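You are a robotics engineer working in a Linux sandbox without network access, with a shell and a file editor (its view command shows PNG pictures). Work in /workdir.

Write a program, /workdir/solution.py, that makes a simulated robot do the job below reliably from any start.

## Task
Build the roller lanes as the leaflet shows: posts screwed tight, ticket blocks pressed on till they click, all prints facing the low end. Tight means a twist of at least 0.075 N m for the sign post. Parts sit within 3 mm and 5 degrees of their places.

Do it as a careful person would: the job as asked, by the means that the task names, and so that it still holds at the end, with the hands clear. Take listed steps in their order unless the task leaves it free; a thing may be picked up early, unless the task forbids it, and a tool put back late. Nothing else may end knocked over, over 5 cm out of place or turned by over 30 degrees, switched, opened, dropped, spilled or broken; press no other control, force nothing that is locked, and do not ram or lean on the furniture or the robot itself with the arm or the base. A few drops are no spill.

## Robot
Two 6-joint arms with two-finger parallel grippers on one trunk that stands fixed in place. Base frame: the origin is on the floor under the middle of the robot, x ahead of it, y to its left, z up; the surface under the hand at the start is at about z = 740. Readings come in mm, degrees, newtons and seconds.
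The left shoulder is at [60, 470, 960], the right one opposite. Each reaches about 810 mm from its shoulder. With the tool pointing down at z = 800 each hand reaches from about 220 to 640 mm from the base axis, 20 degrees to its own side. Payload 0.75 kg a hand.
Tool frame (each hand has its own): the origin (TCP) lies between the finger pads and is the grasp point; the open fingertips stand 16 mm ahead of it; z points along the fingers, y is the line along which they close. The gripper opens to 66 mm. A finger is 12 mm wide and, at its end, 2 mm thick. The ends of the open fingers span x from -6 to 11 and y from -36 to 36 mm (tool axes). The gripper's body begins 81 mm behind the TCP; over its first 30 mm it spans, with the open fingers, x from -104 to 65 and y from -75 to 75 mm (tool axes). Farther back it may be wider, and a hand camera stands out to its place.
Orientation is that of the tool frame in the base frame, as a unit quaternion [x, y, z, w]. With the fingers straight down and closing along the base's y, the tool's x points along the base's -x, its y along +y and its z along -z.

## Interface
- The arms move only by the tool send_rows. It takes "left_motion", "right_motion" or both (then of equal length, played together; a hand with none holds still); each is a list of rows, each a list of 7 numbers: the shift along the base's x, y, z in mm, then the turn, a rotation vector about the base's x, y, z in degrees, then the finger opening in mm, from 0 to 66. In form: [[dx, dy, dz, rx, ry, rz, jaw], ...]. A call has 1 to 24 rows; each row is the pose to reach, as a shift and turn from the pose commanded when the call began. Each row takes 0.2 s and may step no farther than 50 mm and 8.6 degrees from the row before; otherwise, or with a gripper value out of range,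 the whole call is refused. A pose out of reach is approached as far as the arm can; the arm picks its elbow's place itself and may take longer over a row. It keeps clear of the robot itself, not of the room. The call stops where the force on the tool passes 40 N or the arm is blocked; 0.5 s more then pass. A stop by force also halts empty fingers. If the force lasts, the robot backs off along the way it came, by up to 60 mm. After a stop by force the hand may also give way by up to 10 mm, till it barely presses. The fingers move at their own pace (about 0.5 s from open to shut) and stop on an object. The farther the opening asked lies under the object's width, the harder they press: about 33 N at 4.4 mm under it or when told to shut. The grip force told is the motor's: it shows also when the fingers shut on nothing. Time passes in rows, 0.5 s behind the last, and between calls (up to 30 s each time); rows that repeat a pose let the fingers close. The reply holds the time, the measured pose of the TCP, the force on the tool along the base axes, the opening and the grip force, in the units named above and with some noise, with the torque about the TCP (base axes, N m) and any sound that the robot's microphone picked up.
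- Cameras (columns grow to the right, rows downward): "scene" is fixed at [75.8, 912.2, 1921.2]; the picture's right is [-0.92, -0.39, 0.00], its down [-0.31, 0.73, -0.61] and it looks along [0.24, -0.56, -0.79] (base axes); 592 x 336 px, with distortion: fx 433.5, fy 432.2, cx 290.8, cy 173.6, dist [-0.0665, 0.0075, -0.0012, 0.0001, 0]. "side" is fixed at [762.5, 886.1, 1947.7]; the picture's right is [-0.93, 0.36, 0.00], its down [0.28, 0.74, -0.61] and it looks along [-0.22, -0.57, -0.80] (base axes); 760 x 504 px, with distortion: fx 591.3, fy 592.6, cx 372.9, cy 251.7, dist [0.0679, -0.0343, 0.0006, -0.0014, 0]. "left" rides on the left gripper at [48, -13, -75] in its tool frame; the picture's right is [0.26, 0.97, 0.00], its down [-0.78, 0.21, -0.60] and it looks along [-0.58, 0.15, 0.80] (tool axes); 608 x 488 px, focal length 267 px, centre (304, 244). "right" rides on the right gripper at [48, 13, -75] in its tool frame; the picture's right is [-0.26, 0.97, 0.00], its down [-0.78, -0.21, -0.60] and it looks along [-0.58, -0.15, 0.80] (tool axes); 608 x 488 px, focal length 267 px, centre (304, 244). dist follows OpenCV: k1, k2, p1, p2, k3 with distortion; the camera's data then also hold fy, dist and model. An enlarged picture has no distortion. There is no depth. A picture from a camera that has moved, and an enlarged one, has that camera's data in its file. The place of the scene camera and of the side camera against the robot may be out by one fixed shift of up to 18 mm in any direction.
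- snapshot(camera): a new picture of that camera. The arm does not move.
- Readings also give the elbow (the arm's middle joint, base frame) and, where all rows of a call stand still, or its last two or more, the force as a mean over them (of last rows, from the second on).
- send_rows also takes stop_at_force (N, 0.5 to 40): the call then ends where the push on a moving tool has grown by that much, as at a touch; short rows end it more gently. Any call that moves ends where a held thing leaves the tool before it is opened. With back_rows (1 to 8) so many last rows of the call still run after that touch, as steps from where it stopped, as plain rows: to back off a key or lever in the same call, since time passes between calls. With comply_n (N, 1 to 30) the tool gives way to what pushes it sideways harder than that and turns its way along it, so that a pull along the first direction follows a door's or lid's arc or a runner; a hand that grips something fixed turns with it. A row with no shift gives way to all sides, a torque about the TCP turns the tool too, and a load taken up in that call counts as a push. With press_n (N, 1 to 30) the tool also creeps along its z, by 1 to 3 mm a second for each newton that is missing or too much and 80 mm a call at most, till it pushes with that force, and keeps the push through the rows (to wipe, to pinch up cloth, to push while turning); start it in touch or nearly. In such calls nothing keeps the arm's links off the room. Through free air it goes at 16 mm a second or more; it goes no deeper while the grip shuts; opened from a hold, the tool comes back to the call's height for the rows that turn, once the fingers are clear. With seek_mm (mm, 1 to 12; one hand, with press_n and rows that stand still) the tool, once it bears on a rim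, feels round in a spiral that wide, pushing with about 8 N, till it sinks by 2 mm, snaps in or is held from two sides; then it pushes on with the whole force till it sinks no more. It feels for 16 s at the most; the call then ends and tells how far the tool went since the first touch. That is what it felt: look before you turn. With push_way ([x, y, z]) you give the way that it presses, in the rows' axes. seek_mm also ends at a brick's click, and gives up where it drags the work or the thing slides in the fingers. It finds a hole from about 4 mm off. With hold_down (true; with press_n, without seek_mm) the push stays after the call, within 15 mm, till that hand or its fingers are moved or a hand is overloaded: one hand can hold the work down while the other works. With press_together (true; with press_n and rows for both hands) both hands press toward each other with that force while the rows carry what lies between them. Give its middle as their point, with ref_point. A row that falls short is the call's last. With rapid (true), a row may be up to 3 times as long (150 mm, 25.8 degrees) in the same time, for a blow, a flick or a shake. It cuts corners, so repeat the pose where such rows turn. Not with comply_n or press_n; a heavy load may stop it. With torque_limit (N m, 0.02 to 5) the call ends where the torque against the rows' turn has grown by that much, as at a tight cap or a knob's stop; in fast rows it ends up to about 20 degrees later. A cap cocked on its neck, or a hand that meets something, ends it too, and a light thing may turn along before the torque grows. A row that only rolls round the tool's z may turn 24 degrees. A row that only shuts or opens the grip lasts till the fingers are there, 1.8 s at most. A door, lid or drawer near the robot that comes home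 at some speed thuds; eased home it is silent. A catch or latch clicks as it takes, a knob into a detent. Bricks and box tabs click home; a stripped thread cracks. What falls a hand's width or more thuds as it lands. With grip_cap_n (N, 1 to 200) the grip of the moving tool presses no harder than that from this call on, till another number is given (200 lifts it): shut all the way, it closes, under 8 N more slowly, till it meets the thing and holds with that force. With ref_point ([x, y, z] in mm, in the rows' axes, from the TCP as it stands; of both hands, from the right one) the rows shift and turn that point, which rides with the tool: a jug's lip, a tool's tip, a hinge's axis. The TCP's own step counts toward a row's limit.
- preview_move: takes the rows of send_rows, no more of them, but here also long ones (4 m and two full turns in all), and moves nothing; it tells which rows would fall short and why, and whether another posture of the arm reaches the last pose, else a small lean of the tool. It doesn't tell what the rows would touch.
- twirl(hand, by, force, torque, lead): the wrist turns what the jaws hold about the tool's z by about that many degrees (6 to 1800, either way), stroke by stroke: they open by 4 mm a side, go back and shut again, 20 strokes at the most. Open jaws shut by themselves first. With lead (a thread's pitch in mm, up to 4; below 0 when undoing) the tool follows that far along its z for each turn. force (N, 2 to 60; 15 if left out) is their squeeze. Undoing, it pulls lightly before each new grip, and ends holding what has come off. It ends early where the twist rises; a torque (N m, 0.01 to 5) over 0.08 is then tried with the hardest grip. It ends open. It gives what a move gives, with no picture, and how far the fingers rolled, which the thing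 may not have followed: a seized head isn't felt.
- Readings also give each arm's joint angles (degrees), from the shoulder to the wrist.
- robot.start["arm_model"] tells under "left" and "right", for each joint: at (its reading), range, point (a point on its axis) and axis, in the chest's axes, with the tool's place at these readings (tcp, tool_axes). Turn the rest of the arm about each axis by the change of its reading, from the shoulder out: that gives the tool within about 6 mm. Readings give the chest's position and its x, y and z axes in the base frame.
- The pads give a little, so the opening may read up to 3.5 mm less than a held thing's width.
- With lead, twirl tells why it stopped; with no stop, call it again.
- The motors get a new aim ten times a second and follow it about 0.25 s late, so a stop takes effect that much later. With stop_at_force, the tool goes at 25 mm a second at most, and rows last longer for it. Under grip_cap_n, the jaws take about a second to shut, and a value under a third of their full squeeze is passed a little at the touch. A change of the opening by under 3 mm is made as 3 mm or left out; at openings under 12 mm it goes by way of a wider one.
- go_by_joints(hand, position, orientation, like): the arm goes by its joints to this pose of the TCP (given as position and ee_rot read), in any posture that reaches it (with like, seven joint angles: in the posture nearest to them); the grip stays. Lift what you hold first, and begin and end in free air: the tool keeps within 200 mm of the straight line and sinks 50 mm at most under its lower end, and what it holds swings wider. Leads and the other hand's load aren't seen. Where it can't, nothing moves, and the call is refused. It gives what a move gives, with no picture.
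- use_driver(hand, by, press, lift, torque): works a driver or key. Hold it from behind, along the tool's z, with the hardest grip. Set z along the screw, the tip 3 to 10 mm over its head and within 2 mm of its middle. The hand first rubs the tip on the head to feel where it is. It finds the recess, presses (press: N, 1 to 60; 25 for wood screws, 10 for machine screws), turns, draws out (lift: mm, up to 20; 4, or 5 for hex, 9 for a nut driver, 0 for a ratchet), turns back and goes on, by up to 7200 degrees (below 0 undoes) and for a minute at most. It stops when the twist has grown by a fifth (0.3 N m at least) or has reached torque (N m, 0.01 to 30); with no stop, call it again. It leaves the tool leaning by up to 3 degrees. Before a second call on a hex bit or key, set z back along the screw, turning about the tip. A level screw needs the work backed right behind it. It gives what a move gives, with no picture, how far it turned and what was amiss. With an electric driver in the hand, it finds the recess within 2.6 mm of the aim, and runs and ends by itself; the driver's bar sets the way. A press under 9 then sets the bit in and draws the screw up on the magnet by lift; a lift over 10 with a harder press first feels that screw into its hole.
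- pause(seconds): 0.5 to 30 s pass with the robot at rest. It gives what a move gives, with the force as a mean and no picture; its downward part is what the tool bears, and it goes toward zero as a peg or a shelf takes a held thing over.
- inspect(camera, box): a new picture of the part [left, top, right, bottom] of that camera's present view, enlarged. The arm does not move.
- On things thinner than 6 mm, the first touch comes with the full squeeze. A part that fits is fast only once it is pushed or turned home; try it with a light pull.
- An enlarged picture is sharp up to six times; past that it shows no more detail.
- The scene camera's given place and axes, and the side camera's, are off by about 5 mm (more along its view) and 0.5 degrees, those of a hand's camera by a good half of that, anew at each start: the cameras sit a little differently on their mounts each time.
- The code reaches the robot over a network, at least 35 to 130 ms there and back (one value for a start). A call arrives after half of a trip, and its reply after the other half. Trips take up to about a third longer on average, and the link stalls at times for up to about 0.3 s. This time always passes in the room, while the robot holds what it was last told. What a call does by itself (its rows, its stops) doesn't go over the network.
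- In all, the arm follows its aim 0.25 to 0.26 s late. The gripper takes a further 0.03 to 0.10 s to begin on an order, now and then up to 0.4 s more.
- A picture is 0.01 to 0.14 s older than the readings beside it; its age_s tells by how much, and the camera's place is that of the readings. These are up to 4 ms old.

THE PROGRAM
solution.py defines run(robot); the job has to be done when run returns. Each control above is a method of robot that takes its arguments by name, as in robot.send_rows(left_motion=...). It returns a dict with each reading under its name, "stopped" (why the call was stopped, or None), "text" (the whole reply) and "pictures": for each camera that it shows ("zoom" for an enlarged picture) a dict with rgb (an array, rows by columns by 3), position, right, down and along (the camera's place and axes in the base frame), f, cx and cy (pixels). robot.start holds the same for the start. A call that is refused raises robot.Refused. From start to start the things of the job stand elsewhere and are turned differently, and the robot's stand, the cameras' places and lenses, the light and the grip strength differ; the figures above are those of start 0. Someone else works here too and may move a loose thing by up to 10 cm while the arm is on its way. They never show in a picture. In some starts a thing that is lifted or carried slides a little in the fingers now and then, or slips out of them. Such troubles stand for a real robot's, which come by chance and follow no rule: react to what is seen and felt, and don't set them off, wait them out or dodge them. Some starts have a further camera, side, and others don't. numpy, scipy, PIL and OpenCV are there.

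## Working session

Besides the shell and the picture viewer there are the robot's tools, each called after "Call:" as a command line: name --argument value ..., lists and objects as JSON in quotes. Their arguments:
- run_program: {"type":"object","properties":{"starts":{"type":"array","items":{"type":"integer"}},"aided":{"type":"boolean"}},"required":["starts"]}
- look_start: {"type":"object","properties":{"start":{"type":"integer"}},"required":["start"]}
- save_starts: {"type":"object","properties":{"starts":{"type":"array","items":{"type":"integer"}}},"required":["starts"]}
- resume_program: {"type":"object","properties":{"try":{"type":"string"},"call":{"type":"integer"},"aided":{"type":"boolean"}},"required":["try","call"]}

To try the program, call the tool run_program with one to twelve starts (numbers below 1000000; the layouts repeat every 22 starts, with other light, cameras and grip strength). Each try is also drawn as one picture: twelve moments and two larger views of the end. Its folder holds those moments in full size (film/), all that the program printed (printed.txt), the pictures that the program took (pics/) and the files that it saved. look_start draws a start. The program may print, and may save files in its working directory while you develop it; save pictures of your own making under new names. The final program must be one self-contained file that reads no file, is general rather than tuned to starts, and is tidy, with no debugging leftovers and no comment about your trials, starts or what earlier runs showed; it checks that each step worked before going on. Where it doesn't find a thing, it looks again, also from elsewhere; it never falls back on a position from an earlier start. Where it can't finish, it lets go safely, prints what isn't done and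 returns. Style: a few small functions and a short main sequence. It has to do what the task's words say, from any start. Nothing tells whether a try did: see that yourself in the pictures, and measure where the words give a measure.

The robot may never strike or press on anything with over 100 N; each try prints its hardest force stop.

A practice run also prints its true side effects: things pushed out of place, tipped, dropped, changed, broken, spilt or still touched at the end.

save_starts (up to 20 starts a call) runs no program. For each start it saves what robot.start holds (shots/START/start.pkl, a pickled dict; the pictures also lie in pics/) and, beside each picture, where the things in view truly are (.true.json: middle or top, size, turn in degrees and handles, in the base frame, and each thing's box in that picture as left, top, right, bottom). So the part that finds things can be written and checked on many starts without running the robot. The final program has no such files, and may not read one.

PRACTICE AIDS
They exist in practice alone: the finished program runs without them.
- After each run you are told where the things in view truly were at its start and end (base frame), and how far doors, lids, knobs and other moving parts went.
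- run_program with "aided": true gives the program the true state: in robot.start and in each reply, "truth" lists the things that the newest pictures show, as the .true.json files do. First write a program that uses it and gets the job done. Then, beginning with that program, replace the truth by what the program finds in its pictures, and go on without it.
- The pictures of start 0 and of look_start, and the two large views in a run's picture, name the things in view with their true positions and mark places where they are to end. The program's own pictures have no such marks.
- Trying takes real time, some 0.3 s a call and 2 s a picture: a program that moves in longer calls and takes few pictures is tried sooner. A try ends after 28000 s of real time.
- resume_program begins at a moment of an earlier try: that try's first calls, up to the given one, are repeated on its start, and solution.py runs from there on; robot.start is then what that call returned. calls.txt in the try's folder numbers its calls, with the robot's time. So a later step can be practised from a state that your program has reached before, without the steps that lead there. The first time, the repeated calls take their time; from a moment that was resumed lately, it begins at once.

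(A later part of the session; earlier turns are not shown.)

Call:
run_program --starts '[0,1,2,3,4,5,6,7,8,9]' --aided true

```text
start 0: the program ran to its end; ended at 105 s after 73 calls; force stops 0; side effects: none; picture: runs/020_start0/film.png
truly, at the start (base frame, mm): lane deck middle [496.0, 57.0, 756.0], turned 3.0 degrees; side rail middle [378.0, -150.0, 778.0], turned -82.0 degrees; side rail middle [384.0, -200.0, 778.0], turned -82.0 degrees; side rail middle [391.0, -249.0, 778.0], turned -82.0 degrees; roller middle [449.0, 361.0, 758.0], turned 100.0 degrees; roller middle [371.0, 379.0, 757.0], turned -94.0 degrees; roller middle [292.0, 271.0, 754.0], turned -159.0 degrees; roller middle [558.0, 278.0, 751.0], turned -99.0 degrees; roller middle [315.0, 132.0, 751.0], turned 27.0 degrees; roller middle [303.0, 34.0, 751.0], turned -51.0 degrees; roller middle [485.0, 506.0, 751.0], turned 159.0 degrees; roller middle [498.0, 278.0, 757.0], turned -90.0 degrees; front stop middle [318.0, -345.0, 774.0], turned -82.0 degrees; front stop middle [368.0, -338.0, 774.0], turned -82.0 degrees; header sign middle [720.0, -166.0, 765.0], turned 127.0 degrees; sign post middle [439.0, -304.0, 815.0], turned -82.0 degrees
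truly, at the end (base frame, mm): lane deck middle [496.0, 57.0, 756.0], turned 3.0 degrees; side rail middle [378.0, -150.0, 778.0], turned -82.0 degrees; side rail middle [384.0, -200.0, 778.0], turned -82.0 degrees; side rail middle [391.0, -249.0, 778.0], turned -82.0 degrees; roller middle [449.0, 361.0, 758.0], turned 100.0 degrees; roller middle [371.0, 379.0, 757.0], turned -94.0 degrees; roller middle [292.0, 271.0, 754.0], turned -159.0 degrees; roller middle [558.0, 278.0, 751.0], turned -99.0 degrees; roller middle [315.0, 132.0, 751.0], turned 27.0 degrees; roller middle [303.0, 34.0, 751.0], turned -51.0 degrees; roller middle [485.0, 506.0, 751.0], turned 159.0 degrees; roller middle [498.0, 278.0, 757.0], turned -90.0 degrees; front stop middle [318.0, -345.0, 774.0], turned -82.0 degrees; front stop middle [368.0, -338.0, 774.0], turned -82.0 degrees; header sign middle [720.0, -166.0, 765.0], turned 127.0 degrees; sign post middle [439.0, -304.0, 815.0], turned -82.0 degrees
20 [3.97 1.68 2.2  2.23 1.83 1.76 0.95 2.19 1.48 2.74 1.88 1.67 2.41 3.27 2.32 1.26 2.07 0.95 0.91 2.71] [495.22  62.64 761.  ] 3.04208480530159

start 1: the program ran to its end; ended at 102 s after 74 calls; force stops 0; side effects: none; picture: runs/020_start1/film.png
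truly, at the start (base frame, mm): lane deck middle [421.0, -153.0, 756.0], turned 91.0 degrees; side rail middle [501.0, -361.0, 778.0], turned -110.0 degrees; side rail middle [484.0, -408.0, 778.0], turned -110.0 degrees; side rail middle [467.0, -455.0, 778.0], turned -110.0 degrees; roller middle [273.0, 90.0, 751.0], turned -88.0 degrees; roller middle [587.0, 121.0, 751.0], turned -64.0 degrees; roller middle [515.0, 252.0, 757.0], turned 95.0 degrees; roller middle [378.0, -6.0, 751.0], turned -2.0 degrees; roller middle [324.0, 295.0, 754.0], turned 82.0 degrees; roller middle [388.0, 148.0, 757.0], turned -54.0 degrees; roller middle [388.0, 299.0, 754.0], turned 76.0 degrees; roller middle [498.0, 78.0, 757.0], turned -90.0 degrees; front stop middle [359.0, -506.0, 774.0], turned -110.0 degrees; front stop middle [406.0, -523.0, 774.0], turned -110.0 degrees; header sign middle [655.0, -511.0, 765.0], turned -92.0 degrees; sign post middle [485.0, -525.0, 815.0], turned -110.0 degrees
truly, at the end (base frame, mm): lane deck middle [421.0, -153.0, 756.0], turned 91.0 degrees; side rail middle [501.0, -361.0, 778.0], turned -110.0 degrees; side rail middle [484.0, -408.0, 778.0], turned -110.0 degrees; side rail middle [467.0, -455.0, 778.0], turned -110.0 degrees; roller middle [273.0, 90.0, 751.0], turned -88.0 degrees; roller middle [587.0, 121.0, 751.0], turned -64.0 degrees; roller middle [515.0, 252.0, 757.0], turned 95.0 degrees; roller middle [378.0, -6.0, 751.0], turned -2.0 degrees; roller middle [324.0, 295.0, 754.0], turned 82.0 degrees; roller middle [388.0, 148.0, 757.0], turned -54.0 degrees; roller middle [388.0, 299.0, 754.0], turned 76.0 degrees; roller middle [498.0, 78.0, 757.0], turned -90.0 degrees; front stop middle [359.0, -506.0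, 774.0], turned -110.0 degrees; front stop middle [406.0, -523.0, 774.0], turned -110.0 degrees; header sign middle [655.0, -511.0, 765.0], turned -92.0 degrees; sign post middle [485.0, -525.0, 815.0], turned -110.0 degrees
20 [2.42 2.59 2.42 1.62 2.72 2.07 0.97 1.33 2.62 3.09 0.69 0.97 0.53 1.21 1.28 1.6  1.84 1.25 1.44 1.08] [ 423.43 -150.4   761.  ] 91.46233588598525

start 2: the program ran to its end; ended at 105 s after 74 calls; force stops 0; side effects: none; picture: runs/020_start2/film.png
truly, at the start (base frame, mm): lane deck middle [530.0, -9.0, 756.0], turned -89.0 degrees; side rail middle [502.0, -182.0, 778.0], turned -89.0 degrees; side rail middle [503.0, -232.0, 778.0], turned -89.0 degrees; side rail middle [504.0, -282.0, 778.0], turned -89.0 degrees; roller middle [392.0, 352.0, 757.0], turned -90.0 degrees; roller middle [528.0, 459.0, 751.0], turned 5.0 degrees; roller middle [496.0, 352.0, 757.0], turned -90.0 degrees; roller middle [590.0, 293.0, 755.0], turned -177.0 degrees; roller middle [330.0, 387.0, 751.0], turned 74.0 degrees; roller middle [441.0, 178.0, 757.0], turned -97.0 degrees; roller middle [533.0, 188.0, 758.0], turned -55.0 degrees; roller middle [672.0, 181.0, 751.0], turned 62.0 degrees; front stop middle [421.0, -369.0, 774.0], turned -89.0 degrees; front stop middle [471.0, -367.0, 774.0], turned -89.0 degrees; header sign middle [405.0, -501.0, 765.0], turned -23.0 degrees; sign post middle [545.0, -341.0, 815.0], turned -89.0 degrees
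truly, at the end (base frame, mm): lane deck middle [530.0, -9.0, 756.0], turned -89.0 degrees; side rail middle [502.0, -182.0, 778.0], turned -89.0 degrees; side rail middle [503.0, -232.0, 778.0], turned -89.0 degrees; side rail middle [504.0, -282.0, 778.0], turned -89.0 degrees; roller middle [392.0, 352.0, 757.0], turned -90.0 degrees; roller middle [528.0, 459.0, 751.0], turned 5.0 degrees; roller middle [496.0, 352.0, 757.0], turned -90.0 degrees; roller middle [590.0, 293.0, 755.0], turned -177.0 degrees; roller middle [330.0, 387.0, 751.0], turned 74.0 degrees; roller middle [441.0, 178.0, 757.0], turned -97.0 degrees; roller middle [533.0, 188.0, 758.0], turned -55.0 degrees; roller middle [672.0, 181.0, 751.0], turned 62.0 degrees; front stop middle [421.0, -369.0, 774.0], turned -89.0 degrees; front stop middle [471.0, -367.0, 774.0], turned -89.0 degrees; header sign middle [405.0, -501.0, 765.0], turned -23.0 degrees; sign post middle [545.0, -341.0, 815.0], turned -89.0 degrees
20 [2.87 2.7  1.74 3.08 2.2  3.77 1.42 3.51 3.74 2.64 1.64 1.3  1.23 1.41 1.28 1.1  0.82 2.07 3.13 1.79] [529.   -11.42 761.  ] -89.8773999103054

start 3: the program ran to its end; ended at 105 s after 74 calls; force stops 0; side effects: none; picture: runs/020_start3/film.png
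truly, at the start (base frame, mm): lane deck middle [527.0, 7.0, 756.0], turned -95.0 degrees; side rail middle [429.0, -197.0, 778.0], turned -88.0 degrees; side rail middle [431.0, -247.0, 778.0], turned -88.0 degrees; side rail middle [432.0, -297.0, 778.0], turned -88.0 degrees; roller middle [344.0, 241.0, 754.0], turned -153.0 degrees; roller middle [444.0, 352.0, 757.0], turned -90.0 degrees; roller middle [404.0, 443.0, 754.0], turned -89.0 degrees; roller middle [575.0, 187.0, 756.0], turned 175.0 degrees; roller middle [458.0, 273.0, 757.0], turned 8.0 degrees; roller middle [668.0, 289.0, 751.0], turned -135.0 degrees; roller middle [306.0, 348.0, 751.0], turned -54.0 degrees; roller middle [527.0, 479.0, 751.0], turned -29.0 degrees; front stop middle [350.0, -385.0, 774.0], turned -88.0 degrees; front stop middle [400.0, -383.0, 774.0], turned -88.0 degrees; header sign middle [662.0, -200.0, 765.0], turned -6.0 degrees; sign post middle [474.0, -356.0, 815.0], turned -88.0 degrees
truly, at the end (base frame, mm): lane deck middle [527.0, 7.0, 756.0], turned -95.0 degrees; side rail middle [429.0, -197.0, 778.0], turned -88.0 degrees; side rail middle [431.0, -247.0, 778.0], turned -88.0 degrees; side rail middle [432.0, -297.0, 778.0], turned -88.0 degrees; roller middle [344.0, 241.0, 754.0], turned -153.0 degrees; roller middle [444.0, 352.0, 757.0], turned -90.0 degrees; roller middle [404.0, 443.0, 754.0], turned -89.0 degrees; roller middle [575.0, 187.0, 756.0], turned 175.0 degrees; roller middle [458.0, 273.0, 757.0], turned 8.0 degrees; roller middle [668.0, 289.0, 751.0], turned -135.0 degrees; roller middle [306.0, 348.0, 751.0], turned -54.0 degrees; roller middle [527.0, 479.0, 751.0], turned -29.0 degrees; front stop middle [350.0, -385.0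, 774.0], turned -88.0 degrees; front stop middle [400.0, -383.0, 774.0], turned -88.0 degrees; header sign middle [662.0, -200.0, 765.0], turned -6.0 degrees; sign post middle [474.0, -356.0, 815.0], turned -88.0 degrees
20 [2.44 1.94 1.19 2.41 1.69 1.3  0.75 2.78 2.12 1.32 1.   1.94 1.58 2.18 0.66 2.85 1.74 1.8  2.27 2.88] [526.09   9.01 761.  ] -94.63084205343235

start 4: the program ran to its end; ended at 101 s after 73 calls; force stops 0; side effects: none; picture: runs/020_start4/film.png
truly, at the start (base frame, mm): lane deck middle [403.0, 80.0, 756.0], turned -88.0 degrees; side rail middle [430.0, -131.0, 778.0], turned -82.0 degrees; side rail middle [437.0, -181.0, 778.0], turned -82.0 degrees; side rail middle [443.0, -231.0, 778.0], turned -82.0 degrees; roller middle [273.0, 265.0, 751.0], turned 97.0 degrees; roller middle [386.0, 461.0, 757.0], turned -88.0 degrees; roller middle [298.0, 499.0, 755.0], turned 36.0 degrees; roller middle [614.0, 309.0, 751.0], turned 95.0 degrees; roller middle [337.0, 335.0, 757.0], turned -88.0 degrees; roller middle [389.0, 337.0, 757.0], turned -88.0 degrees; roller middle [505.0, 227.0, 751.0], turned -179.0 degrees; roller middle [434.0, 605.0, 751.0], turned -134.0 degrees; front stop middle [371.0, -326.0, 774.0], turned -82.0 degrees; front stop middle [420.0, -320.0, 774.0], turned -82.0 degrees; header sign middle [695.0, -75.0, 765.0], turned 17.0 degrees; sign post middle [491.0, -285.0, 815.0], turned -82.0 degrees
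truly, at the end (base frame, mm): lane deck middle [403.0, 80.0, 756.0], turned -88.0 degrees; side rail middle [430.0, -131.0, 778.0], turned -82.0 degrees; side rail middle [437.0, -181.0, 778.0], turned -82.0 degrees; side rail middle [443.0, -231.0, 778.0], turned -82.0 degrees; roller middle [273.0, 265.0, 751.0], turned 97.0 degrees; roller middle [386.0, 461.0, 757.0], turned -88.0 degrees; roller middle [298.0, 499.0, 755.0], turned 36.0 degrees; roller middle [614.0, 309.0, 751.0], turned 95.0 degrees; roller middle [337.0, 335.0, 757.0], turned -88.0 degrees; roller middle [389.0, 337.0, 757.0], turned -88.0 degrees; roller middle [505.0, 227.0, 751.0], turned -179.0 degrees; roller middle [434.0, 605.0, 751.0], turned -134.0 degrees; front stop middle [371.0, -326.0, 774.0], turned -82.0 degrees; front stop middle [420.0, -320.0, 774.0], turned -82.0 degrees; header sign middle [695.0, -75.0, 765.0], turned 17.0 degrees; sign post middle [491.0, -285.0, 815.0], turned -82.0 degrees
20 [4.05 2.62 2.55 2.25 1.44 1.37 2.27 2.04 2.25 1.7  2.54 2.53 2.54 3.78 0.88 2.08 1.34 2.3  2.54 2.73] [404.92  76.95 761.  ] -88.42393937958624

start 5: the program ran to its end; ended at 100 s after 73 calls; force stops 0; side effects: none; picture: runs/020_start5/film.png
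truly, at the start (base frame, mm): lane deck middle [503.0, 1.0, 756.0], turned 89.0 degrees; side rail middle [578.0, -180.0, 778.0], turned -106.0 degrees; side rail middle [564.0, -228.0, 778.0], turned -106.0 degrees; side rail middle [550.0, -276.0, 778.0], turned -106.0 degrees; roller middle [316.0, 353.0, 751.0], turned -113.0 degrees; roller middle [372.0, 495.0, 751.0], turned 23.0 degrees; roller middle [561.0, 459.0, 751.0], turned -51.0 degrees; roller middle [539.0, 335.0, 757.0], turned -90.0 degrees; roller middle [382.0, 211.0, 757.0], turned -90.0 degrees; roller middle [318.0, -95.0, 751.0], turned 111.0 degrees; roller middle [486.0, 211.0, 757.0], turned -90.0 degrees; roller middle [538.0, 211.0, 757.0], turned -90.0 degrees; front stop middle [444.0, -334.0, 774.0], turned -106.0 degrees; front stop middle [492.0, -348.0, 774.0], turned -106.0 degrees; header sign middle [538.0, -495.0, 765.0], turned -173.0 degrees; sign post middle [571.0, -345.0, 815.0], turned -106.0 degrees
truly, at the end (base frame, mm): lane deck middle [503.0, 1.0, 756.0], turned 89.0 degrees; side rail middle [578.0, -180.0, 778.0], turned -106.0 degrees; side rail middle [564.0, -228.0, 778.0], turned -106.0 degrees; side rail middle [550.0, -276.0, 778.0], turned -106.0 degrees; roller middle [316.0, 353.0, 751.0], turned -113.0 degrees; roller middle [372.0, 495.0, 751.0], turned 23.0 degrees; roller middle [561.0, 459.0, 751.0], turned -51.0 degrees; roller middle [539.0, 335.0, 757.0], turned -90.0 degrees; roller middle [382.0, 211.0, 757.0], turned -90.0 degrees; roller middle [318.0, -95.0, 751.0], turned 111.0 degrees; roller middle [486.0, 211.0, 757.0], turned -90.0 degrees; roller middle [538.0, 211.0, 757.0], turned -90.0 degrees; front stop middle [444.0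, -334.0, 774.0], turned -106.0 degrees; front stop middle [492.0, -348.0, 774.0], turned -106.0 degrees; header sign middle [538.0, -495.0, 765.0], turned -173.0 degrees; sign post middle [571.0, -345.0, 815.0], turned -106.0 degrees
20 [1.05 1.29 1.35 1.36 1.95 1.42 1.11 1.94 0.84 0.79 1.23 2.17 1.43 1.63 2.28 1.25 1.68 2.6  1.49 3.36] [507.65  -3.01 761.  ] 88.10656836917285

start 6: the program ran to its end; ended at 101 s after 73 calls; force stops 0; side effects: none; picture: runs/020_start6/film.png
truly, at the start (base frame, mm): lane deck middle [460.0, -11.0, 756.0], turned -85.0 degrees; side rail middle [473.0, -235.0, 778.0], turned -83.0 degrees; side rail middle [479.0, -285.0, 778.0], turned -83.0 degrees; side rail middle [486.0, -335.0, 778.0], turned -83.0 degrees; roller middle [324.0, 462.0, 751.0], turned 58.0 degrees; roller middle [444.0, 352.0, 757.0], turned -90.0 degrees; roller middle [496.0, 352.0, 757.0], turned -90.0 degrees; roller middle [630.0, 189.0, 751.0], turned 101.0 degrees; roller middle [331.0, 202.0, 751.0], turned 34.0 degrees; roller middle [319.0, 315.0, 751.0], turned 132.0 degrees; roller middle [496.0, 228.0, 757.0], turned -90.0 degrees; roller middle [620.0, 288.0, 751.0], turned -143.0 degrees; front stop middle [412.0, -430.0, 774.0], turned -83.0 degrees; front stop middle [462.0, -423.0, 774.0], turned -83.0 degrees; header sign middle [707.0, -177.0, 765.0], turned 123.0 degrees; sign post middle [533.0, -389.0, 815.0], turned -83.0 degrees
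truly, at the end (base frame, mm): lane deck middle [460.0, -11.0, 756.0], turned -85.0 degrees; side rail middle [473.0, -235.0, 778.0], turned -83.0 degrees; side rail middle [479.0, -285.0, 778.0], turned -83.0 degrees; side rail middle [486.0, -335.0, 778.0], turned -83.0 degrees; roller middle [324.0, 462.0, 751.0], turned 58.0 degrees; roller middle [444.0, 352.0, 757.0], turned -90.0 degrees; roller middle [496.0, 352.0, 757.0], turned -90.0 degrees; roller middle [630.0, 189.0, 751.0], turned 101.0 degrees; roller middle [331.0, 202.0, 751.0], turned 34.0 degrees; roller middle [319.0, 315.0, 751.0], turned 132.0 degrees; roller middle [496.0, 228.0, 757.0], turned -90.0 degrees; roller middle [620.0, 288.0, 751.0], turned -143.0 degrees; front stop middle [412.0, -430.0, 774.0], turned -83.0 degrees; front stop middle [462.0, -423.0, 774.0], turned -83.0 degrees; header sign middle [707.0, -177.0, 765.0], turned 123.0 degrees; sign post middle [533.0, -389.0, 815.0], turned -83.0 degrees
20 [2.49 2.12 1.09 1.09 2.74 1.83 1.96 1.74 1.64 1.85 2.12 1.67 1.97 1.31 1.72 1.68 2.73 1.57 2.77 2.82] [459.23 -17.66 761.  ] -85.13834069782318

start 7: the program ran to its end; ended at 105 s after 73 calls; force stops 0; side effects: none; picture: runs/020_start7/film.png
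truly, at the start (base frame, mm): lane deck middle [421.0, -57.0, 756.0], turned -89.0 degrees; side rail middle [380.0, -264.0, 778.0], turned -97.0 degrees; side rail middle [374.0, -314.0, 778.0], turned -97.0 degrees; side rail middle [368.0, -364.0, 778.0], turned -97.0 degrees; roller middle [482.0, 399.0, 754.0], turned -118.0 degrees; roller middle [555.0, 123.0, 754.0], turned 141.0 degrees; roller middle [299.0, 96.0, 751.0], turned 5.0 degrees; roller middle [459.0, 271.0, 757.0], turned 89.0 degrees; roller middle [354.0, 180.0, 757.0], turned -90.0 degrees; roller middle [574.0, 428.0, 751.0], turned -99.0 degrees; roller middle [280.0, 187.0, 751.0], turned -95.0 degrees; roller middle [655.0, -91.0, 751.0], turned -43.0 degrees; front stop middle [274.0, -438.0, 774.0], turned -97.0 degrees; front stop middle [323.0, -444.0, 774.0], turned -97.0 degrees; header sign middle [602.0, -309.0, 765.0], turned 126.0 degrees; sign post middle [401.0, -428.0, 815.0], turned -97.0 degrees
truly, at the end (base frame, mm): lane deck middle [421.0, -57.0, 756.0], turned -89.0 degrees; side rail middle [380.0, -264.0, 778.0], turned -97.0 degrees; side rail middle [374.0, -314.0, 778.0], turned -97.0 degrees; side rail middle [368.0, -364.0, 778.0], turned -97.0 degrees; roller middle [482.0, 399.0, 754.0], turned -118.0 degrees; roller middle [555.0, 123.0, 754.0], turned 141.0 degrees; roller middle [299.0, 96.0, 751.0], turned 5.0 degrees; roller middle [459.0, 271.0, 757.0], turned 89.0 degrees; roller middle [354.0, 180.0, 757.0], turned -90.0 degrees; roller middle [574.0, 428.0, 751.0], turned -99.0 degrees; roller middle [280.0, 187.0, 751.0], turned -95.0 degrees; roller middle [655.0, -91.0, 751.0], turned -43.0 degrees; front stop middle [274.0, -438.0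, 774.0], turned -97.0 degrees; front stop middle [323.0, -444.0, 774.0], turned -97.0 degrees; header sign middle [602.0, -309.0, 765.0], turned 126.0 degrees; sign post middle [401.0, -428.0, 815.0], turned -97.0 degrees
20 [2.29 1.36 1.92 2.44 1.8  2.75 2.75 1.42 1.81 0.57 0.87 0.64 1.31 1.89 1.22 1.29 1.76 1.61 1.03 1.19] [418.45 -55.89 761.  ] -88.6581284781636

start 8: the program ran to its end; ended at 101 s after 74 calls; force stops 0; side effects: none; picture: runs/020_start8/film.png
truly, at the start (base frame, mm): lane deck middle [490.0, -27.0, 756.0], turned -88.0 degrees; side rail middle [449.0, -223.0, 778.0], turned -84.0 degrees; side rail middle [454.0, -273.0, 778.0], turned -84.0 degrees; side rail middle [459.0, -322.0, 778.0], turned -84.0 degrees; roller middle [314.0, 381.0, 751.0], turned -80.0 degrees; roller middle [481.0, 335.0, 757.0], turned -94.0 degrees; roller middle [533.0, 332.0, 757.0], turned -94.0 degrees; roller middle [585.0, 329.0, 757.0], turned -94.0 degrees; roller middle [519.0, 477.0, 751.0], turned 18.0 degrees; roller middle [420.0, 161.0, 757.0], turned -86.0 degrees; roller middle [525.0, 208.0, 757.0], turned -94.0 degrees; roller middle [577.0, 205.0, 757.0], turned -94.0 degrees; front stop middle [382.0, -415.0, 774.0], turned -84.0 degrees; front stop middle [432.0, -410.0, 774.0], turned -84.0 degrees; header sign middle [710.0, -265.0, 765.0], turned -22.0 degrees; sign post middle [504.0, -378.0, 815.0], turned -84.0 degrees
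truly, at the end (base frame, mm): lane deck middle [490.0, -27.0, 756.0], turned -88.0 degrees; side rail middle [449.0, -223.0, 778.0], turned -84.0 degrees; side rail middle [454.0, -273.0, 778.0], turned -84.0 degrees; side rail middle [459.0, -322.0, 778.0], turned -84.0 degrees; roller middle [314.0, 381.0, 751.0], turned -80.0 degrees; roller middle [481.0, 335.0, 757.0], turned -94.0 degrees; roller middle [533.0, 332.0, 757.0], turned -94.0 degrees; roller middle [585.0, 329.0, 757.0], turned -94.0 degrees; roller middle [519.0, 477.0, 751.0], turned 18.0 degrees; roller middle [420.0, 161.0, 757.0], turned -86.0 degrees; roller middle [525.0, 208.0, 757.0], turned -94.0 degrees; roller middle [577.0, 205.0, 757.0], turned -94.0 degrees; front stop middle [382.0, -415.0, 774.0], turned -84.0 degrees; front stop middle [432.0, -410.0, 774.0], turned -84.0 degrees; header sign middle [710.0, -265.0, 765.0], turned -22.0 degrees; sign post middle [504.0, -378.0, 815.0], turned -84.0 degrees
20 [1.67 1.21 1.6  2.29 1.19 1.56 1.94 1.87 1.08 2.01 1.63 2.24 0.93 3.01 2.04 1.67 1.92 2.23 2.05 2.61] [496.27 -22.97 761.  ] -88.06244265525696

start 9: the program ran to its end; ended at 103 s after 73 calls; force stops 0; side effects: none; picture: runs/020_start9/film.png
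truly, at the start (base frame, mm): lane deck middle [438.0, 48.0, 756.0], turned -90.0 degrees; side rail middle [444.0, -136.0, 778.0], turned -90.0 degrees; side rail middle [445.0, -186.0, 778.0], turned -90.0 degrees; side rail middle [445.0, -236.0, 778.0], turned -90.0 degrees; roller middle [313.0, 392.0, 751.0], turned -107.0 degrees; roller middle [424.0, 541.0, 754.0], turned 100.0 degrees; roller middle [564.0, 232.0, 751.0], turned 95.0 degrees; roller middle [475.0, 335.0, 757.0], turned 84.0 degrees; roller middle [264.0, 228.0, 751.0], turned -95.0 degrees; roller middle [373.0, 273.0, 757.0], turned 65.0 degrees; roller middle [522.0, 476.0, 757.0], turned 176.0 degrees; roller middle [623.0, 258.0, 751.0], turned -112.0 degrees; front stop middle [361.0, -322.0, 774.0], turned -90.0 degrees; front stop middle [411.0, -321.0, 774.0], turned -90.0 degrees; header sign middle [692.0, -92.0, 765.0], turned 143.0 degrees; sign post middle [486.0, -296.0, 815.0], turned -90.0 degrees
truly, at the end (base frame, mm): lane deck middle [438.0, 48.0, 756.0], turned -90.0 degrees; side rail middle [444.0, -136.0, 778.0], turned -90.0 degrees; side rail middle [445.0, -186.0, 778.0], turned -90.0 degrees; side rail middle [445.0, -236.0, 778.0], turned -90.0 degrees; roller middle [313.0, 392.0, 751.0], turned -107.0 degrees; roller middle [424.0, 541.0, 754.0], turned 100.0 degrees; roller middle [564.0, 232.0, 751.0], turned 95.0 degrees; roller middle [475.0, 335.0, 757.0], turned 84.0 degrees; roller middle [264.0, 228.0, 751.0], turned -95.0 degrees; roller middle [373.0, 273.0, 757.0], turned 65.0 degrees; roller middle [522.0, 476.0, 757.0], turned 176.0 degrees; roller middle [623.0, 258.0, 751.0], turned -112.0 degrees; front stop middle [361.0, -322.0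, 774.0], turned -90.0 degrees; front stop middle [411.0, -321.0, 774.0], turned -90.0 degrees; header sign middle [692.0, -92.0, 765.0], turned 143.0 degrees; sign post middle [486.0, -296.0, 815.0], turned -90.0 degrees
20 [0.91 1.09 1.94 1.86 0.63 3.12 1.65 1.76 1.85 0.91 2.71 0.93 1.52 1.59 1.53 2.23 2.03 1.22 1.53 1.04] [434.64  49.03 761.  ] -89.33819072921827
```

Call:
run_program --starts '[10,11,12,13,14,15,16,17,18,19]' --aided true

```text
start 10: the program ran to its end; ended at 101 s after 73 calls; force stops 0; side effects: none; picture: runs/021_start10/film.png
truly, at the start (base frame, mm): lane deck middle [531.0, 40.0, 756.0], turned -86.0 degrees; side rail middle [440.0, -175.0, 778.0], turned -85.0 degrees; side rail middle [444.0, -224.0, 778.0], turned -85.0 degrees; side rail middle [448.0, -274.0, 778.0], turned -85.0 degrees; roller middle [324.0, 463.0, 751.0], turned 62.0 degrees; roller middle [411.0, 196.0, 751.0], turned -1.0 degrees; roller middle [496.0, 402.0, 757.0], turned -90.0 degrees; roller middle [400.0, 481.0, 755.0], turned -103.0 degrees; roller middle [581.0, 532.0, 751.0], turned -20.0 degrees; roller middle [323.0, 19.0, 751.0], turned -80.0 degrees; roller middle [625.0, 370.0, 751.0], turned 175.0 degrees; roller middle [548.0, 278.0, 757.0], turned -90.0 degrees; front stop middle [370.0, -366.0, 774.0], turned -85.0 degrees; front stop middle [420.0, -362.0, 774.0], turned -85.0 degrees; header sign middle [655.0, -404.0, 765.0], turned 90.0 degrees; sign post middle [493.0, -331.0, 815.0], turned -85.0 degrees
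truly, at the end (base frame, mm): lane deck middle [531.0, 40.0, 756.0], turned -86.0 degrees; side rail middle [440.0, -175.0, 778.0], turned -85.0 degrees; side rail middle [444.0, -224.0, 778.0], turned -85.0 degrees; side rail middle [448.0, -274.0, 778.0], turned -85.0 degrees; roller middle [324.0, 463.0, 751.0], turned 62.0 degrees; roller middle [411.0, 196.0, 751.0], turned -1.0 degrees; roller middle [496.0, 402.0, 757.0], turned -90.0 degrees; roller middle [400.0, 481.0, 755.0], turned -103.0 degrees; roller middle [581.0, 532.0, 751.0], turned -20.0 degrees; roller middle [323.0, 19.0, 751.0], turned -80.0 degrees; roller middle [625.0, 370.0, 751.0], turned 175.0 degrees; roller middle [548.0, 278.0, 757.0], turned -90.0 degrees; front stop middle [370.0, -366.0, 774.0], turned -85.0 degrees; front stop middle [420.0, -362.0, 774.0], turned -85.0 degrees; header sign middle [655.0, -404.0, 765.0], turned 90.0 degrees; sign post middle [493.0, -331.0, 815.0], turned -85.0 degrees
19 [1.14 1.94 1.39 1.99 1.94 0.93 2.14 1.9  1.15 1.47 1.69 3.15 2.36 3.41 3.04 2.37 2.43 2.32 2.63] [526.79  39.9  761.  ] -86.62929808279291

start 11: the program ran to its end; ended at 105 s after 73 calls; force stops 0; side effects: none; picture: runs/021_start11/film.png
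truly, at the start (base frame, mm): lane deck middle [520.0, 101.0, 756.0], turned -1.0 degrees; side rail middle [522.0, -103.0, 778.0], turned -103.0 degrees; side rail middle [511.0, -152.0, 778.0], turned -103.0 degrees; side rail middle [499.0, -200.0, 778.0], turned -103.0 degrees; roller middle [339.0, 515.0, 754.0], turned 170.0 degrees; roller middle [320.0, 372.0, 751.0], turned 95.0 degrees; roller middle [482.0, 552.0, 751.0], turned -19.0 degrees; roller middle [548.0, 452.0, 757.0], turned -90.0 degrees; roller middle [360.0, 144.0, 751.0], turned 84.0 degrees; roller middle [444.0, 328.0, 757.0], turned -90.0 degrees; roller middle [637.0, 549.0, 751.0], turned 154.0 degrees; roller middle [667.0, 279.0, 751.0], turned -94.0 degrees; front stop middle [397.0, -264.0, 774.0], turned -103.0 degrees; front stop middle [446.0, -275.0, 774.0], turned -103.0 degrees; header sign middle [326.0, -271.0, 765.0], turned -93.0 degrees; sign post middle [524.0, -268.0, 815.0], turned -103.0 degrees
truly, at the end (base frame, mm): lane deck middle [520.0, 101.0, 756.0], turned -1.0 degrees; side rail middle [522.0, -103.0, 778.0], turned -103.0 degrees; side rail middle [511.0, -152.0, 778.0], turned -103.0 degrees; side rail middle [499.0, -200.0, 778.0], turned -103.0 degrees; roller middle [339.0, 515.0, 754.0], turned 170.0 degrees; roller middle [320.0, 372.0, 751.0], turned 95.0 degrees; roller middle [482.0, 552.0, 751.0], turned -19.0 degrees; roller middle [548.0, 452.0, 757.0], turned -90.0 degrees; roller middle [360.0, 144.0, 751.0], turned 84.0 degrees; roller middle [444.0, 328.0, 757.0], turned -90.0 degrees; roller middle [637.0, 549.0, 751.0], turned 154.0 degrees; roller middle [667.0, 279.0, 751.0], turned -94.0 degrees; front stop middle [397.0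, -264.0, 774.0], turned -103.0 degrees; front stop middle [446.0, -275.0, 774.0], turned -103.0 degrees; header sign middle [326.0, -271.0, 765.0], turned -93.0 degrees; sign post middle [524.0, -268.0, 815.0], turned -103.0 degrees
20 [1.37 0.95 1.68 1.15 1.46 1.59 1.24 1.26 2.17 0.63 1.32 2.   1.38 1.75 1.74 2.26 1.47 1.05 1.29 1.47] [517.83 103.73 761.  ] -1.1331459692804882

start 12: the program ran to its end; ended at 105 s after 74 calls; force stops 0; side effects: none; picture: runs/021_start12/film.png
truly, at the start (base frame, mm): lane deck middle [579.0, 37.0, 756.0], turned -81.0 degrees; side rail middle [539.0, -160.0, 778.0], turned -93.0 degrees; side rail middle [536.0, -210.0, 778.0], turned -93.0 degrees; side rail middle [534.0, -260.0, 778.0], turned -93.0 degrees; roller middle [519.0, 287.0, 757.0], turned -99.0 degrees; roller middle [501.0, 470.0, 756.0], turned -103.0 degrees; roller middle [546.0, 402.0, 757.0], turned -90.0 degrees; roller middle [648.0, 512.0, 751.0], turned -36.0 degrees; roller middle [372.0, 363.0, 751.0], turned 134.0 degrees; roller middle [445.0, 222.0, 757.0], turned 21.0 degrees; roller middle [733.0, 235.0, 751.0], turned -93.0 degrees; roller middle [598.0, 278.0, 757.0], turned -90.0 degrees; front stop middle [444.0, -341.0, 774.0], turned -93.0 degrees; front stop middle [494.0, -343.0, 774.0], turned -93.0 degrees; header sign middle [759.0, -295.0, 765.0], turned 88.0 degrees; sign post middle [570.0, -322.0, 815.0], turned -93.0 degrees
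truly, at the end (base frame, mm): lane deck middle [579.0, 37.0, 756.0], turned -81.0 degrees; side rail middle [539.0, -160.0, 778.0], turned -93.0 degrees; side rail middle [536.0, -210.0, 778.0], turned -93.0 degrees; side rail middle [534.0, -260.0, 778.0], turned -93.0 degrees; roller middle [519.0, 287.0, 757.0], turned -99.0 degrees; roller middle [501.0, 470.0, 756.0], turned -103.0 degrees; roller middle [546.0, 402.0, 757.0], turned -90.0 degrees; roller middle [648.0, 512.0, 751.0], turned -36.0 degrees; roller middle [372.0, 363.0, 751.0], turned 134.0 degrees; roller middle [445.0, 222.0, 757.0], turned 21.0 degrees; roller middle [733.0, 235.0, 751.0], turned -93.0 degrees; roller middle [598.0, 278.0, 757.0], turned -90.0 degrees; front stop middle [444.0, -341.0, 774.0], turned -93.0 degrees; front stop middle [494.0, -343.0, 774.0], turned -93.0 degrees; header sign middle [759.0, -295.0, 765.0], turned 88.0 degrees; sign post middle [570.0, -322.0, 815.0], turned -93.0 degrees
20 [0.44 1.09 1.43 1.51 0.93 0.55 1.23 0.97 1.53 1.15 2.54 2.2  2.3  1.4  2.13 2.28 2.37 1.34 1.58 2.64] [576.56  44.24 761.  ] -80.96956685151189

start 13: the program ran to its end; ended at 106 s after 73 calls; force stops 0; side effects: none; picture: runs/021_start13/film.png
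truly, at the start (base frame, mm): lane deck middle [423.0, -63.0, 756.0], turned -98.0 degrees; side rail middle [430.0, -260.0, 778.0], turned -94.0 degrees; side rail middle [427.0, -310.0, 778.0], turned -94.0 degrees; side rail middle [424.0, -360.0, 778.0], turned -94.0 degrees; roller middle [331.0, 391.0, 754.0], turned 119.0 degrees; roller middle [421.0, 185.0, 757.0], turned 93.0 degrees; roller middle [539.0, 151.0, 751.0], turned -102.0 degrees; roller middle [498.0, 302.0, 757.0], turned -90.0 degrees; roller middle [364.0, 142.0, 757.0], turned -88.0 degrees; roller middle [477.0, 436.0, 751.0], turned 6.0 degrees; roller middle [616.0, 132.0, 751.0], turned 54.0 degrees; roller middle [465.0, 134.0, 757.0], turned -92.0 degrees; front stop middle [334.0, -439.0, 774.0], turned -94.0 degrees; front stop middle [384.0, -442.0, 774.0], turned -94.0 degrees; header sign middle [680.0, -157.0, 765.0], turned -121.0 degrees; sign post middle [460.0, -422.0, 815.0], turned -94.0 degrees
truly, at the end (base frame, mm): lane deck middle [423.0, -63.0, 756.0], turned -98.0 degrees; side rail middle [430.0, -260.0, 778.0], turned -94.0 degrees; side rail middle [427.0, -310.0, 778.0], turned -94.0 degrees; side rail middle [424.0, -360.0, 778.0], turned -94.0 degrees; roller middle [331.0, 391.0, 754.0], turned 119.0 degrees; roller middle [421.0, 185.0, 757.0], turned 93.0 degrees; roller middle [539.0, 151.0, 751.0], turned -102.0 degrees; roller middle [498.0, 302.0, 757.0], turned -90.0 degrees; roller middle [364.0, 142.0, 757.0], turned -88.0 degrees; roller middle [477.0, 436.0, 751.0], turned 6.0 degrees; roller middle [616.0, 132.0, 751.0], turned 54.0 degrees; roller middle [465.0, 134.0, 757.0], turned -92.0 degrees; front stop middle [334.0, -439.0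, 774.0], turned -94.0 degrees; front stop middle [384.0, -442.0, 774.0], turned -94.0 degrees; header sign middle [680.0, -157.0, 765.0], turned -121.0 degrees; sign post middle [460.0, -422.0, 815.0], turned -94.0 degrees
20 [2.26 1.76 2.38 2.26 3.13 2.71 3.36 3.22 1.94 2.07 1.64 2.5  2.5  1.76 1.4  1.91 2.9  2.19 1.29 1.94] [419.8  -59.93 761.  ] -97.61140633481298

start 14: the program ran to its end; ended at 97 s after 73 calls; force stops 0; side effects: none; picture: runs/021_start14/film.png
truly, at the start (base frame, mm): lane deck middle [466.0, 0.0, 756.0], turned -96.0 degrees; side rail middle [392.0, -221.0, 778.0], turned -63.0 degrees; side rail middle [415.0, -266.0, 778.0], turned -63.0 degrees; side rail middle [438.0, -310.0, 778.0], turned -63.0 degrees; roller middle [328.0, 395.0, 757.0], turned -94.0 degrees; roller middle [399.0, 337.0, 757.0], turned -89.0 degrees; roller middle [277.0, 187.0, 751.0], turned -120.0 degrees; roller middle [536.0, 284.0, 756.0], turned 22.0 degrees; roller middle [642.0, 371.0, 751.0], turned 9.0 degrees; roller middle [401.0, 213.0, 757.0], turned -89.0 degrees; roller middle [453.0, 213.0, 757.0], turned -89.0 degrees; roller middle [505.0, 214.0, 757.0], turned -89.0 degrees; front stop middle [401.0, -425.0, 774.0], turned -63.0 degrees; front stop middle [445.0, -402.0, 774.0], turned -63.0 degrees; header sign middle [685.0, -115.0, 765.0], turned -110.0 degrees; sign post middle [501.0, -346.0, 815.0], turned -63.0 degrees
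truly, at the end (base frame, mm): lane deck middle [466.0, 0.0, 756.0], turned -96.0 degrees; side rail middle [392.0, -221.0, 778.0], turned -63.0 degrees; side rail middle [415.0, -266.0, 778.0], turned -63.0 degrees; side rail middle [438.0, -310.0, 778.0], turned -63.0 degrees; roller middle [328.0, 395.0, 757.0], turned -94.0 degrees; roller middle [399.0, 337.0, 757.0], turned -89.0 degrees; roller middle [277.0, 187.0, 751.0], turned -120.0 degrees; roller middle [536.0, 284.0, 756.0], turned 22.0 degrees; roller middle [642.0, 371.0, 751.0], turned 9.0 degrees; roller middle [401.0, 213.0, 757.0], turned -89.0 degrees; roller middle [453.0, 213.0, 757.0], turned -89.0 degrees; roller middle [505.0, 214.0, 757.0], turned -89.0 degrees; front stop middle [401.0, -425.0, 774.0], turned -63.0 degrees; front stop middle [445.0, -402.0, 774.0], turned -63.0 degrees; header sign middle [685.0, -115.0, 765.0], turned -110.0 degrees; sign post middle [501.0, -346.0, 815.0], turned -63.0 degrees
20 [1.46 1.49 1.16 0.83 1.42 0.88 0.85 1.21 0.68 2.15 1.15 1.15 0.98 0.67 0.67 1.47 2.35 0.93 1.44 1.53] [466.5   -4.21 761.  ] -96.7718217042013

start 15: the program ran to its end; ended at 104 s after 74 calls; force stops 0; side effects: none; picture: runs/021_start15/film.png
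truly, at the start (base frame, mm): lane deck middle [512.0, -65.0, 756.0], turned -91.0 degrees; side rail middle [411.0, -252.0, 778.0], turned -93.0 degrees; side rail middle [409.0, -301.0, 778.0], turned -93.0 degrees; side rail middle [407.0, -351.0, 778.0], turned -93.0 degrees; roller middle [661.0, 333.0, 751.0], turned -179.0 degrees; roller middle [324.0, 254.0, 751.0], turned -173.0 degrees; roller middle [335.0, 340.0, 751.0], turned 111.0 degrees; roller middle [548.0, 302.0, 757.0], turned -90.0 degrees; roller middle [432.0, 132.0, 757.0], turned -171.0 degrees; roller middle [320.0, 95.0, 751.0], turned -103.0 degrees; roller middle [417.0, 376.0, 755.0], turned -87.0 degrees; roller middle [651.0, 165.0, 751.0], turned -117.0 degrees; front stop middle [318.0, -432.0, 774.0], turned -93.0 degrees; front stop middle [368.0, -435.0, 774.0], turned -93.0 degrees; header sign middle [606.0, -402.0, 765.0], turned 115.0 degrees; sign post middle [444.0, -413.0, 815.0], turned -93.0 degrees
truly, at the end (base frame, mm): lane deck middle [512.0, -65.0, 756.0], turned -91.0 degrees; side rail middle [411.0, -252.0, 778.0], turned -93.0 degrees; side rail middle [409.0, -301.0, 778.0], turned -93.0 degrees; side rail middle [407.0, -351.0, 778.0], turned -93.0 degrees; roller middle [661.0, 333.0, 751.0], turned -179.0 degrees; roller middle [324.0, 254.0, 751.0], turned -173.0 degrees; roller middle [335.0, 340.0, 751.0], turned 111.0 degrees; roller middle [548.0, 302.0, 757.0], turned -90.0 degrees; roller middle [432.0, 132.0, 757.0], turned -171.0 degrees; roller middle [320.0, 95.0, 751.0], turned -103.0 degrees; roller middle [417.0, 376.0, 755.0], turned -87.0 degrees; roller middle [651.0, 165.0, 751.0], turned -117.0 degrees; front stop middle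 [318.0, -432.0, 774.0], turned -93.0 degrees; front stop middle [368.0, -435.0, 774.0], turned -93.0 degrees; header sign middle [606.0, -402.0, 765.0], turned 115.0 degrees; sign post middle [444.0, -413.0, 815.0], turned -93.0 degrees
20 [2.8  1.61 1.13 1.83 2.26 2.81 1.88 1.94 1.64 2.87 1.15 0.49 1.76 0.78 1.14 0.8  1.38 0.74 0.9  1.02] [512.1  -63.08 761.  ] -91.34416348644385

start 16: the program ran to its end; ended at 101 s after 74 calls; force stops 0; side effects: none; picture: runs/021_start16/film.png
truly, at the start (base frame, mm): lane deck middle [530.0, -18.0, 756.0], turned -83.0 degrees; side rail middle [437.0, -190.0, 778.0], turned -92.0 degrees; side rail middle [435.0, -240.0, 778.0], turned -92.0 degrees; side rail middle [434.0, -290.0, 778.0], turned -92.0 degrees; roller middle [321.0, 394.0, 751.0], turned 89.0 degrees; roller middle [324.0, 204.0, 751.0], turned 175.0 degrees; roller middle [711.0, 307.0, 751.0], turned 150.0 degrees; roller middle [548.0, 352.0, 757.0], turned -90.0 degrees; roller middle [319.0, 59.0, 751.0], turned 99.0 degrees; roller middle [342.0, 266.0, 754.0], turned 25.0 degrees; roller middle [496.0, 228.0, 757.0], turned -90.0 degrees; roller middle [681.0, 163.0, 751.0], turned -166.0 degrees; front stop middle [346.0, -373.0, 774.0], turned -92.0 degrees; front stop middle [396.0, -374.0, 774.0], turned -92.0 degrees; header sign middle [717.0, -335.0, 765.0], turned 145.0 degrees; sign post middle [472.0, -352.0, 815.0], turned -92.0 degrees
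truly, at the end (base frame, mm): lane deck middle [530.0, -18.0, 756.0], turned -83.0 degrees; side rail middle [437.0, -190.0, 778.0], turned -92.0 degrees; side rail middle [435.0, -240.0, 778.0], turned -92.0 degrees; side rail middle [434.0, -290.0, 778.0], turned -92.0 degrees; roller middle [321.0, 394.0, 751.0], turned 89.0 degrees; roller middle [324.0, 204.0, 751.0], turned 175.0 degrees; roller middle [711.0, 307.0, 751.0], turned 150.0 degrees; roller middle [548.0, 352.0, 757.0], turned -90.0 degrees; roller middle [319.0, 59.0, 751.0], turned 99.0 degrees; roller middle [342.0, 266.0, 754.0], turned 25.0 degrees; roller middle [496.0, 228.0, 757.0], turned -90.0 degrees; roller middle [681.0, 163.0, 751.0], turned -166.0 degrees; front stop middle [346.0, -373.0, 774.0], turned -92.0 degrees; front stop middle [396.0, -374.0, 774.0], turned -92.0 degrees; header sign middle [717.0, -335.0, 765.0], turned 145.0 degrees; sign post middle [472.0, -352.0, 815.0], turned -92.0 degrees
20 [1.54 1.32 2.03 1.11 2.11 1.08 1.18 2.57 1.61 1.19 2.51 2.54 2.35 3.32 3.09 2.34 2.73 1.83 1.98 2.72] [530.56 -19.15 761.  ] -83.09624044515348

start 17: the program ran to its end; ended at 101 s after 73 calls; force stops 0; side effects: none; picture: runs/021_start17/film.png
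truly, at the start (base frame, mm): lane deck middle [448.0, 117.0, 756.0], turned -93.0 degrees; side rail middle [473.0, -128.0, 778.0], turned -101.0 degrees; side rail middle [464.0, -177.0, 778.0], turned -101.0 degrees; side rail middle [454.0, -226.0, 778.0], turned -101.0 degrees; roller middle [322.0, 405.0, 751.0], turned -58.0 degrees; roller middle [351.0, 511.0, 755.0], turned -10.0 degrees; roller middle [522.0, 566.0, 751.0], turned -10.0 degrees; roller middle [677.0, 252.0, 751.0], turned 92.0 degrees; roller middle [652.0, 474.0, 751.0], turned 70.0 degrees; roller middle [444.0, 328.0, 757.0], turned -90.0 degrees; roller middle [496.0, 328.0, 757.0], turned -90.0 degrees; roller middle [548.0, 328.0, 757.0], turned -90.0 degrees; front stop middle [355.0, -293.0, 774.0], turned -101.0 degrees; front stop middle [404.0, -303.0, 774.0], turned -101.0 degrees; header sign middle [757.0, -298.0, 765.0], turned -71.0 degrees; sign post middle [482.0, -292.0, 815.0], turned -101.0 degrees
truly, at the end (base frame, mm): lane deck middle [448.0, 117.0, 756.0], turned -93.0 degrees; side rail middle [473.0, -128.0, 778.0], turned -101.0 degrees; side rail middle [464.0, -177.0, 778.0], turned -101.0 degrees; side rail middle [454.0, -226.0, 778.0], turned -101.0 degrees; roller middle [322.0, 405.0, 751.0], turned -58.0 degrees; roller middle [351.0, 511.0, 755.0], turned -10.0 degrees; roller middle [522.0, 566.0, 751.0], turned -10.0 degrees; roller middle [677.0, 252.0, 751.0], turned 92.0 degrees; roller middle [652.0, 474.0, 751.0], turned 70.0 degrees; roller middle [444.0, 328.0, 757.0], turned -90.0 degrees; roller middle [496.0, 328.0, 757.0], turned -90.0 degrees; roller middle [548.0, 328.0, 757.0], turned -90.0 degrees; front stop middle [355.0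, -293.0, 774.0], turned -101.0 degrees; front stop middle [404.0, -303.0, 774.0], turned -101.0 degrees; header sign middle [757.0, -298.0, 765.0], turned -71.0 degrees; sign post middle [482.0, -292.0, 815.0], turned -101.0 degrees
20 [1.42 1.28 0.95 1.68 1.02 2.5  1.   2.19 1.33 0.38 1.09 1.   2.11 1.78 1.39 1.37 1.84 1.54 1.42 0.93] [447.33 114.65 761.  ] -93.0652961457663

start 18: the program ran to its end; ended at 102 s after 73 calls; force stops 0; side effects: none; picture: runs/021_start18/film.png
truly, at the start (base frame, mm): lane deck middle [515.0, 10.0, 756.0], turned 102.0 degrees; side rail middle [474.0, -183.0, 778.0], turned -89.0 degrees; side rail middle [475.0, -233.0, 778.0], turned -89.0 degrees; side rail middle [477.0, -283.0, 778.0], turned -89.0 degrees; roller middle [392.0, 352.0, 757.0], turned -90.0 degrees; roller middle [387.0, 462.0, 751.0], turned 165.0 degrees; roller middle [526.0, 353.0, 757.0], turned 91.0 degrees; roller middle [469.0, 210.0, 757.0], turned 99.0 degrees; roller middle [318.0, 35.0, 751.0], turned -87.0 degrees; roller middle [317.0, 207.0, 751.0], turned -48.0 degrees; roller middle [311.0, 330.0, 751.0], turned -112.0 degrees; roller middle [619.0, 226.0, 751.0], turned 63.0 degrees; front stop middle [394.0, -370.0, 774.0], turned -89.0 degrees; front stop middle [444.0, -369.0, 774.0], turned -89.0 degrees; header sign middle [723.0, -318.0, 765.0], turned 33.0 degrees; sign post middle [518.0, -342.0, 815.0], turned -89.0 degrees
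truly, at the end (base frame, mm): lane deck middle [515.0, 10.0, 756.0], turned 102.0 degrees; side rail middle [474.0, -183.0, 778.0], turned -89.0 degrees; side rail middle [475.0, -233.0, 778.0], turned -89.0 degrees; side rail middle [477.0, -283.0, 778.0], turned -89.0 degrees; roller middle [392.0, 352.0, 757.0], turned -90.0 degrees; roller middle [387.0, 462.0, 751.0], turned 165.0 degrees; roller middle [526.0, 353.0, 757.0], turned 91.0 degrees; roller middle [469.0, 210.0, 757.0], turned 99.0 degrees; roller middle [318.0, 35.0, 751.0], turned -87.0 degrees; roller middle [317.0, 207.0, 751.0], turned -48.0 degrees; roller middle [311.0, 330.0, 751.0], turned -112.0 degrees; roller middle [619.0, 226.0, 751.0], turned 63.0 degrees; front stop middle [394.0, -370.0, 774.0], turned -89.0 degrees; front stop middle [444.0, -369.0, 774.0], turned -89.0 degrees; header sign middle [723.0, -318.0, 765.0], turned 33.0 degrees; sign post middle [518.0, -342.0, 815.0], turned -89.0 degrees
20 [3.02 2.74 1.32 2.16 1.1  1.18 2.79 1.07 1.09 1.9  2.63 2.5  2.17 2.62 3.23 1.26 2.06 1.48 3.5  3.43] [509.18  10.75 761.  ] 101.77195049287465

start 19: the program ran to its end; ended at 101 s after 74 calls; force stops 0; side effects: none; picture: runs/021_start19/film.png
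truly, at the start (base frame, mm): lane deck middle [489.0, -122.0, 756.0], turned -86.0 degrees; side rail middle [484.0, -292.0, 778.0], turned -88.0 degrees; side rail middle [486.0, -342.0, 778.0], turned -88.0 degrees; side rail middle [488.0, -392.0, 778.0], turned -88.0 degrees; roller middle [338.0, 300.0, 751.0], turned 91.0 degrees; roller middle [667.0, 213.0, 751.0], turned 176.0 degrees; roller middle [484.0, 319.0, 756.0], turned -116.0 degrees; roller middle [311.0, 268.0, 751.0], turned -98.0 degrees; roller middle [452.0, 12.0, 751.0], turned -155.0 degrees; roller middle [305.0, 113.0, 751.0], turned -57.0 degrees; roller middle [679.0, 141.0, 751.0], turned 153.0 degrees; roller middle [575.0, 314.0, 756.0], turned 36.0 degrees; front stop middle [406.0, -480.0, 774.0], turned -88.0 degrees; front stop middle [456.0, -478.0, 774.0], turned -88.0 degrees; header sign middle [569.0, -617.0, 765.0], turned 157.0 degrees; sign post middle [530.0, -450.0, 815.0], turned -88.0 degrees
truly, at the end (base frame, mm): lane deck middle [489.0, -122.0, 756.0], turned -86.0 degrees; side rail middle [484.0, -292.0, 778.0], turned -88.0 degrees; side rail middle [486.0, -342.0, 778.0], turned -88.0 degrees; side rail middle [488.0, -392.0, 778.0], turned -88.0 degrees; roller middle [338.0, 300.0, 751.0], turned 91.0 degrees; roller middle [667.0, 213.0, 751.0], turned 176.0 degrees; roller middle [484.0, 319.0, 756.0], turned -116.0 degrees; roller middle [311.0, 268.0, 751.0], turned -98.0 degrees; roller middle [452.0, 12.0, 751.0], turned -155.0 degrees; roller middle [305.0, 113.0, 751.0], turned -57.0 degrees; roller middle [679.0, 141.0, 751.0], turned 153.0 degrees; roller middle [575.0, 314.0, 756.0], turned 36.0 degrees; front stop middle [406.0,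 -480.0, 774.0], turned -88.0 degrees; front stop middle [456.0, -478.0, 774.0], turned -88.0 degrees; header sign middle [569.0, -617.0, 765.0], turned 157.0 degrees; sign post middle [530.0, -450.0, 815.0], turned -88.0 degrees
19 [12.27  1.4   1.38  1.56  0.85  1.01  0.84  1.39  1.35  1.09  1.46  2.28  1.19  1.54  2.31  1.69  1.71  1.25  1.22] [ 491.86 -126.64  761.  ] -86.46823810471301
```

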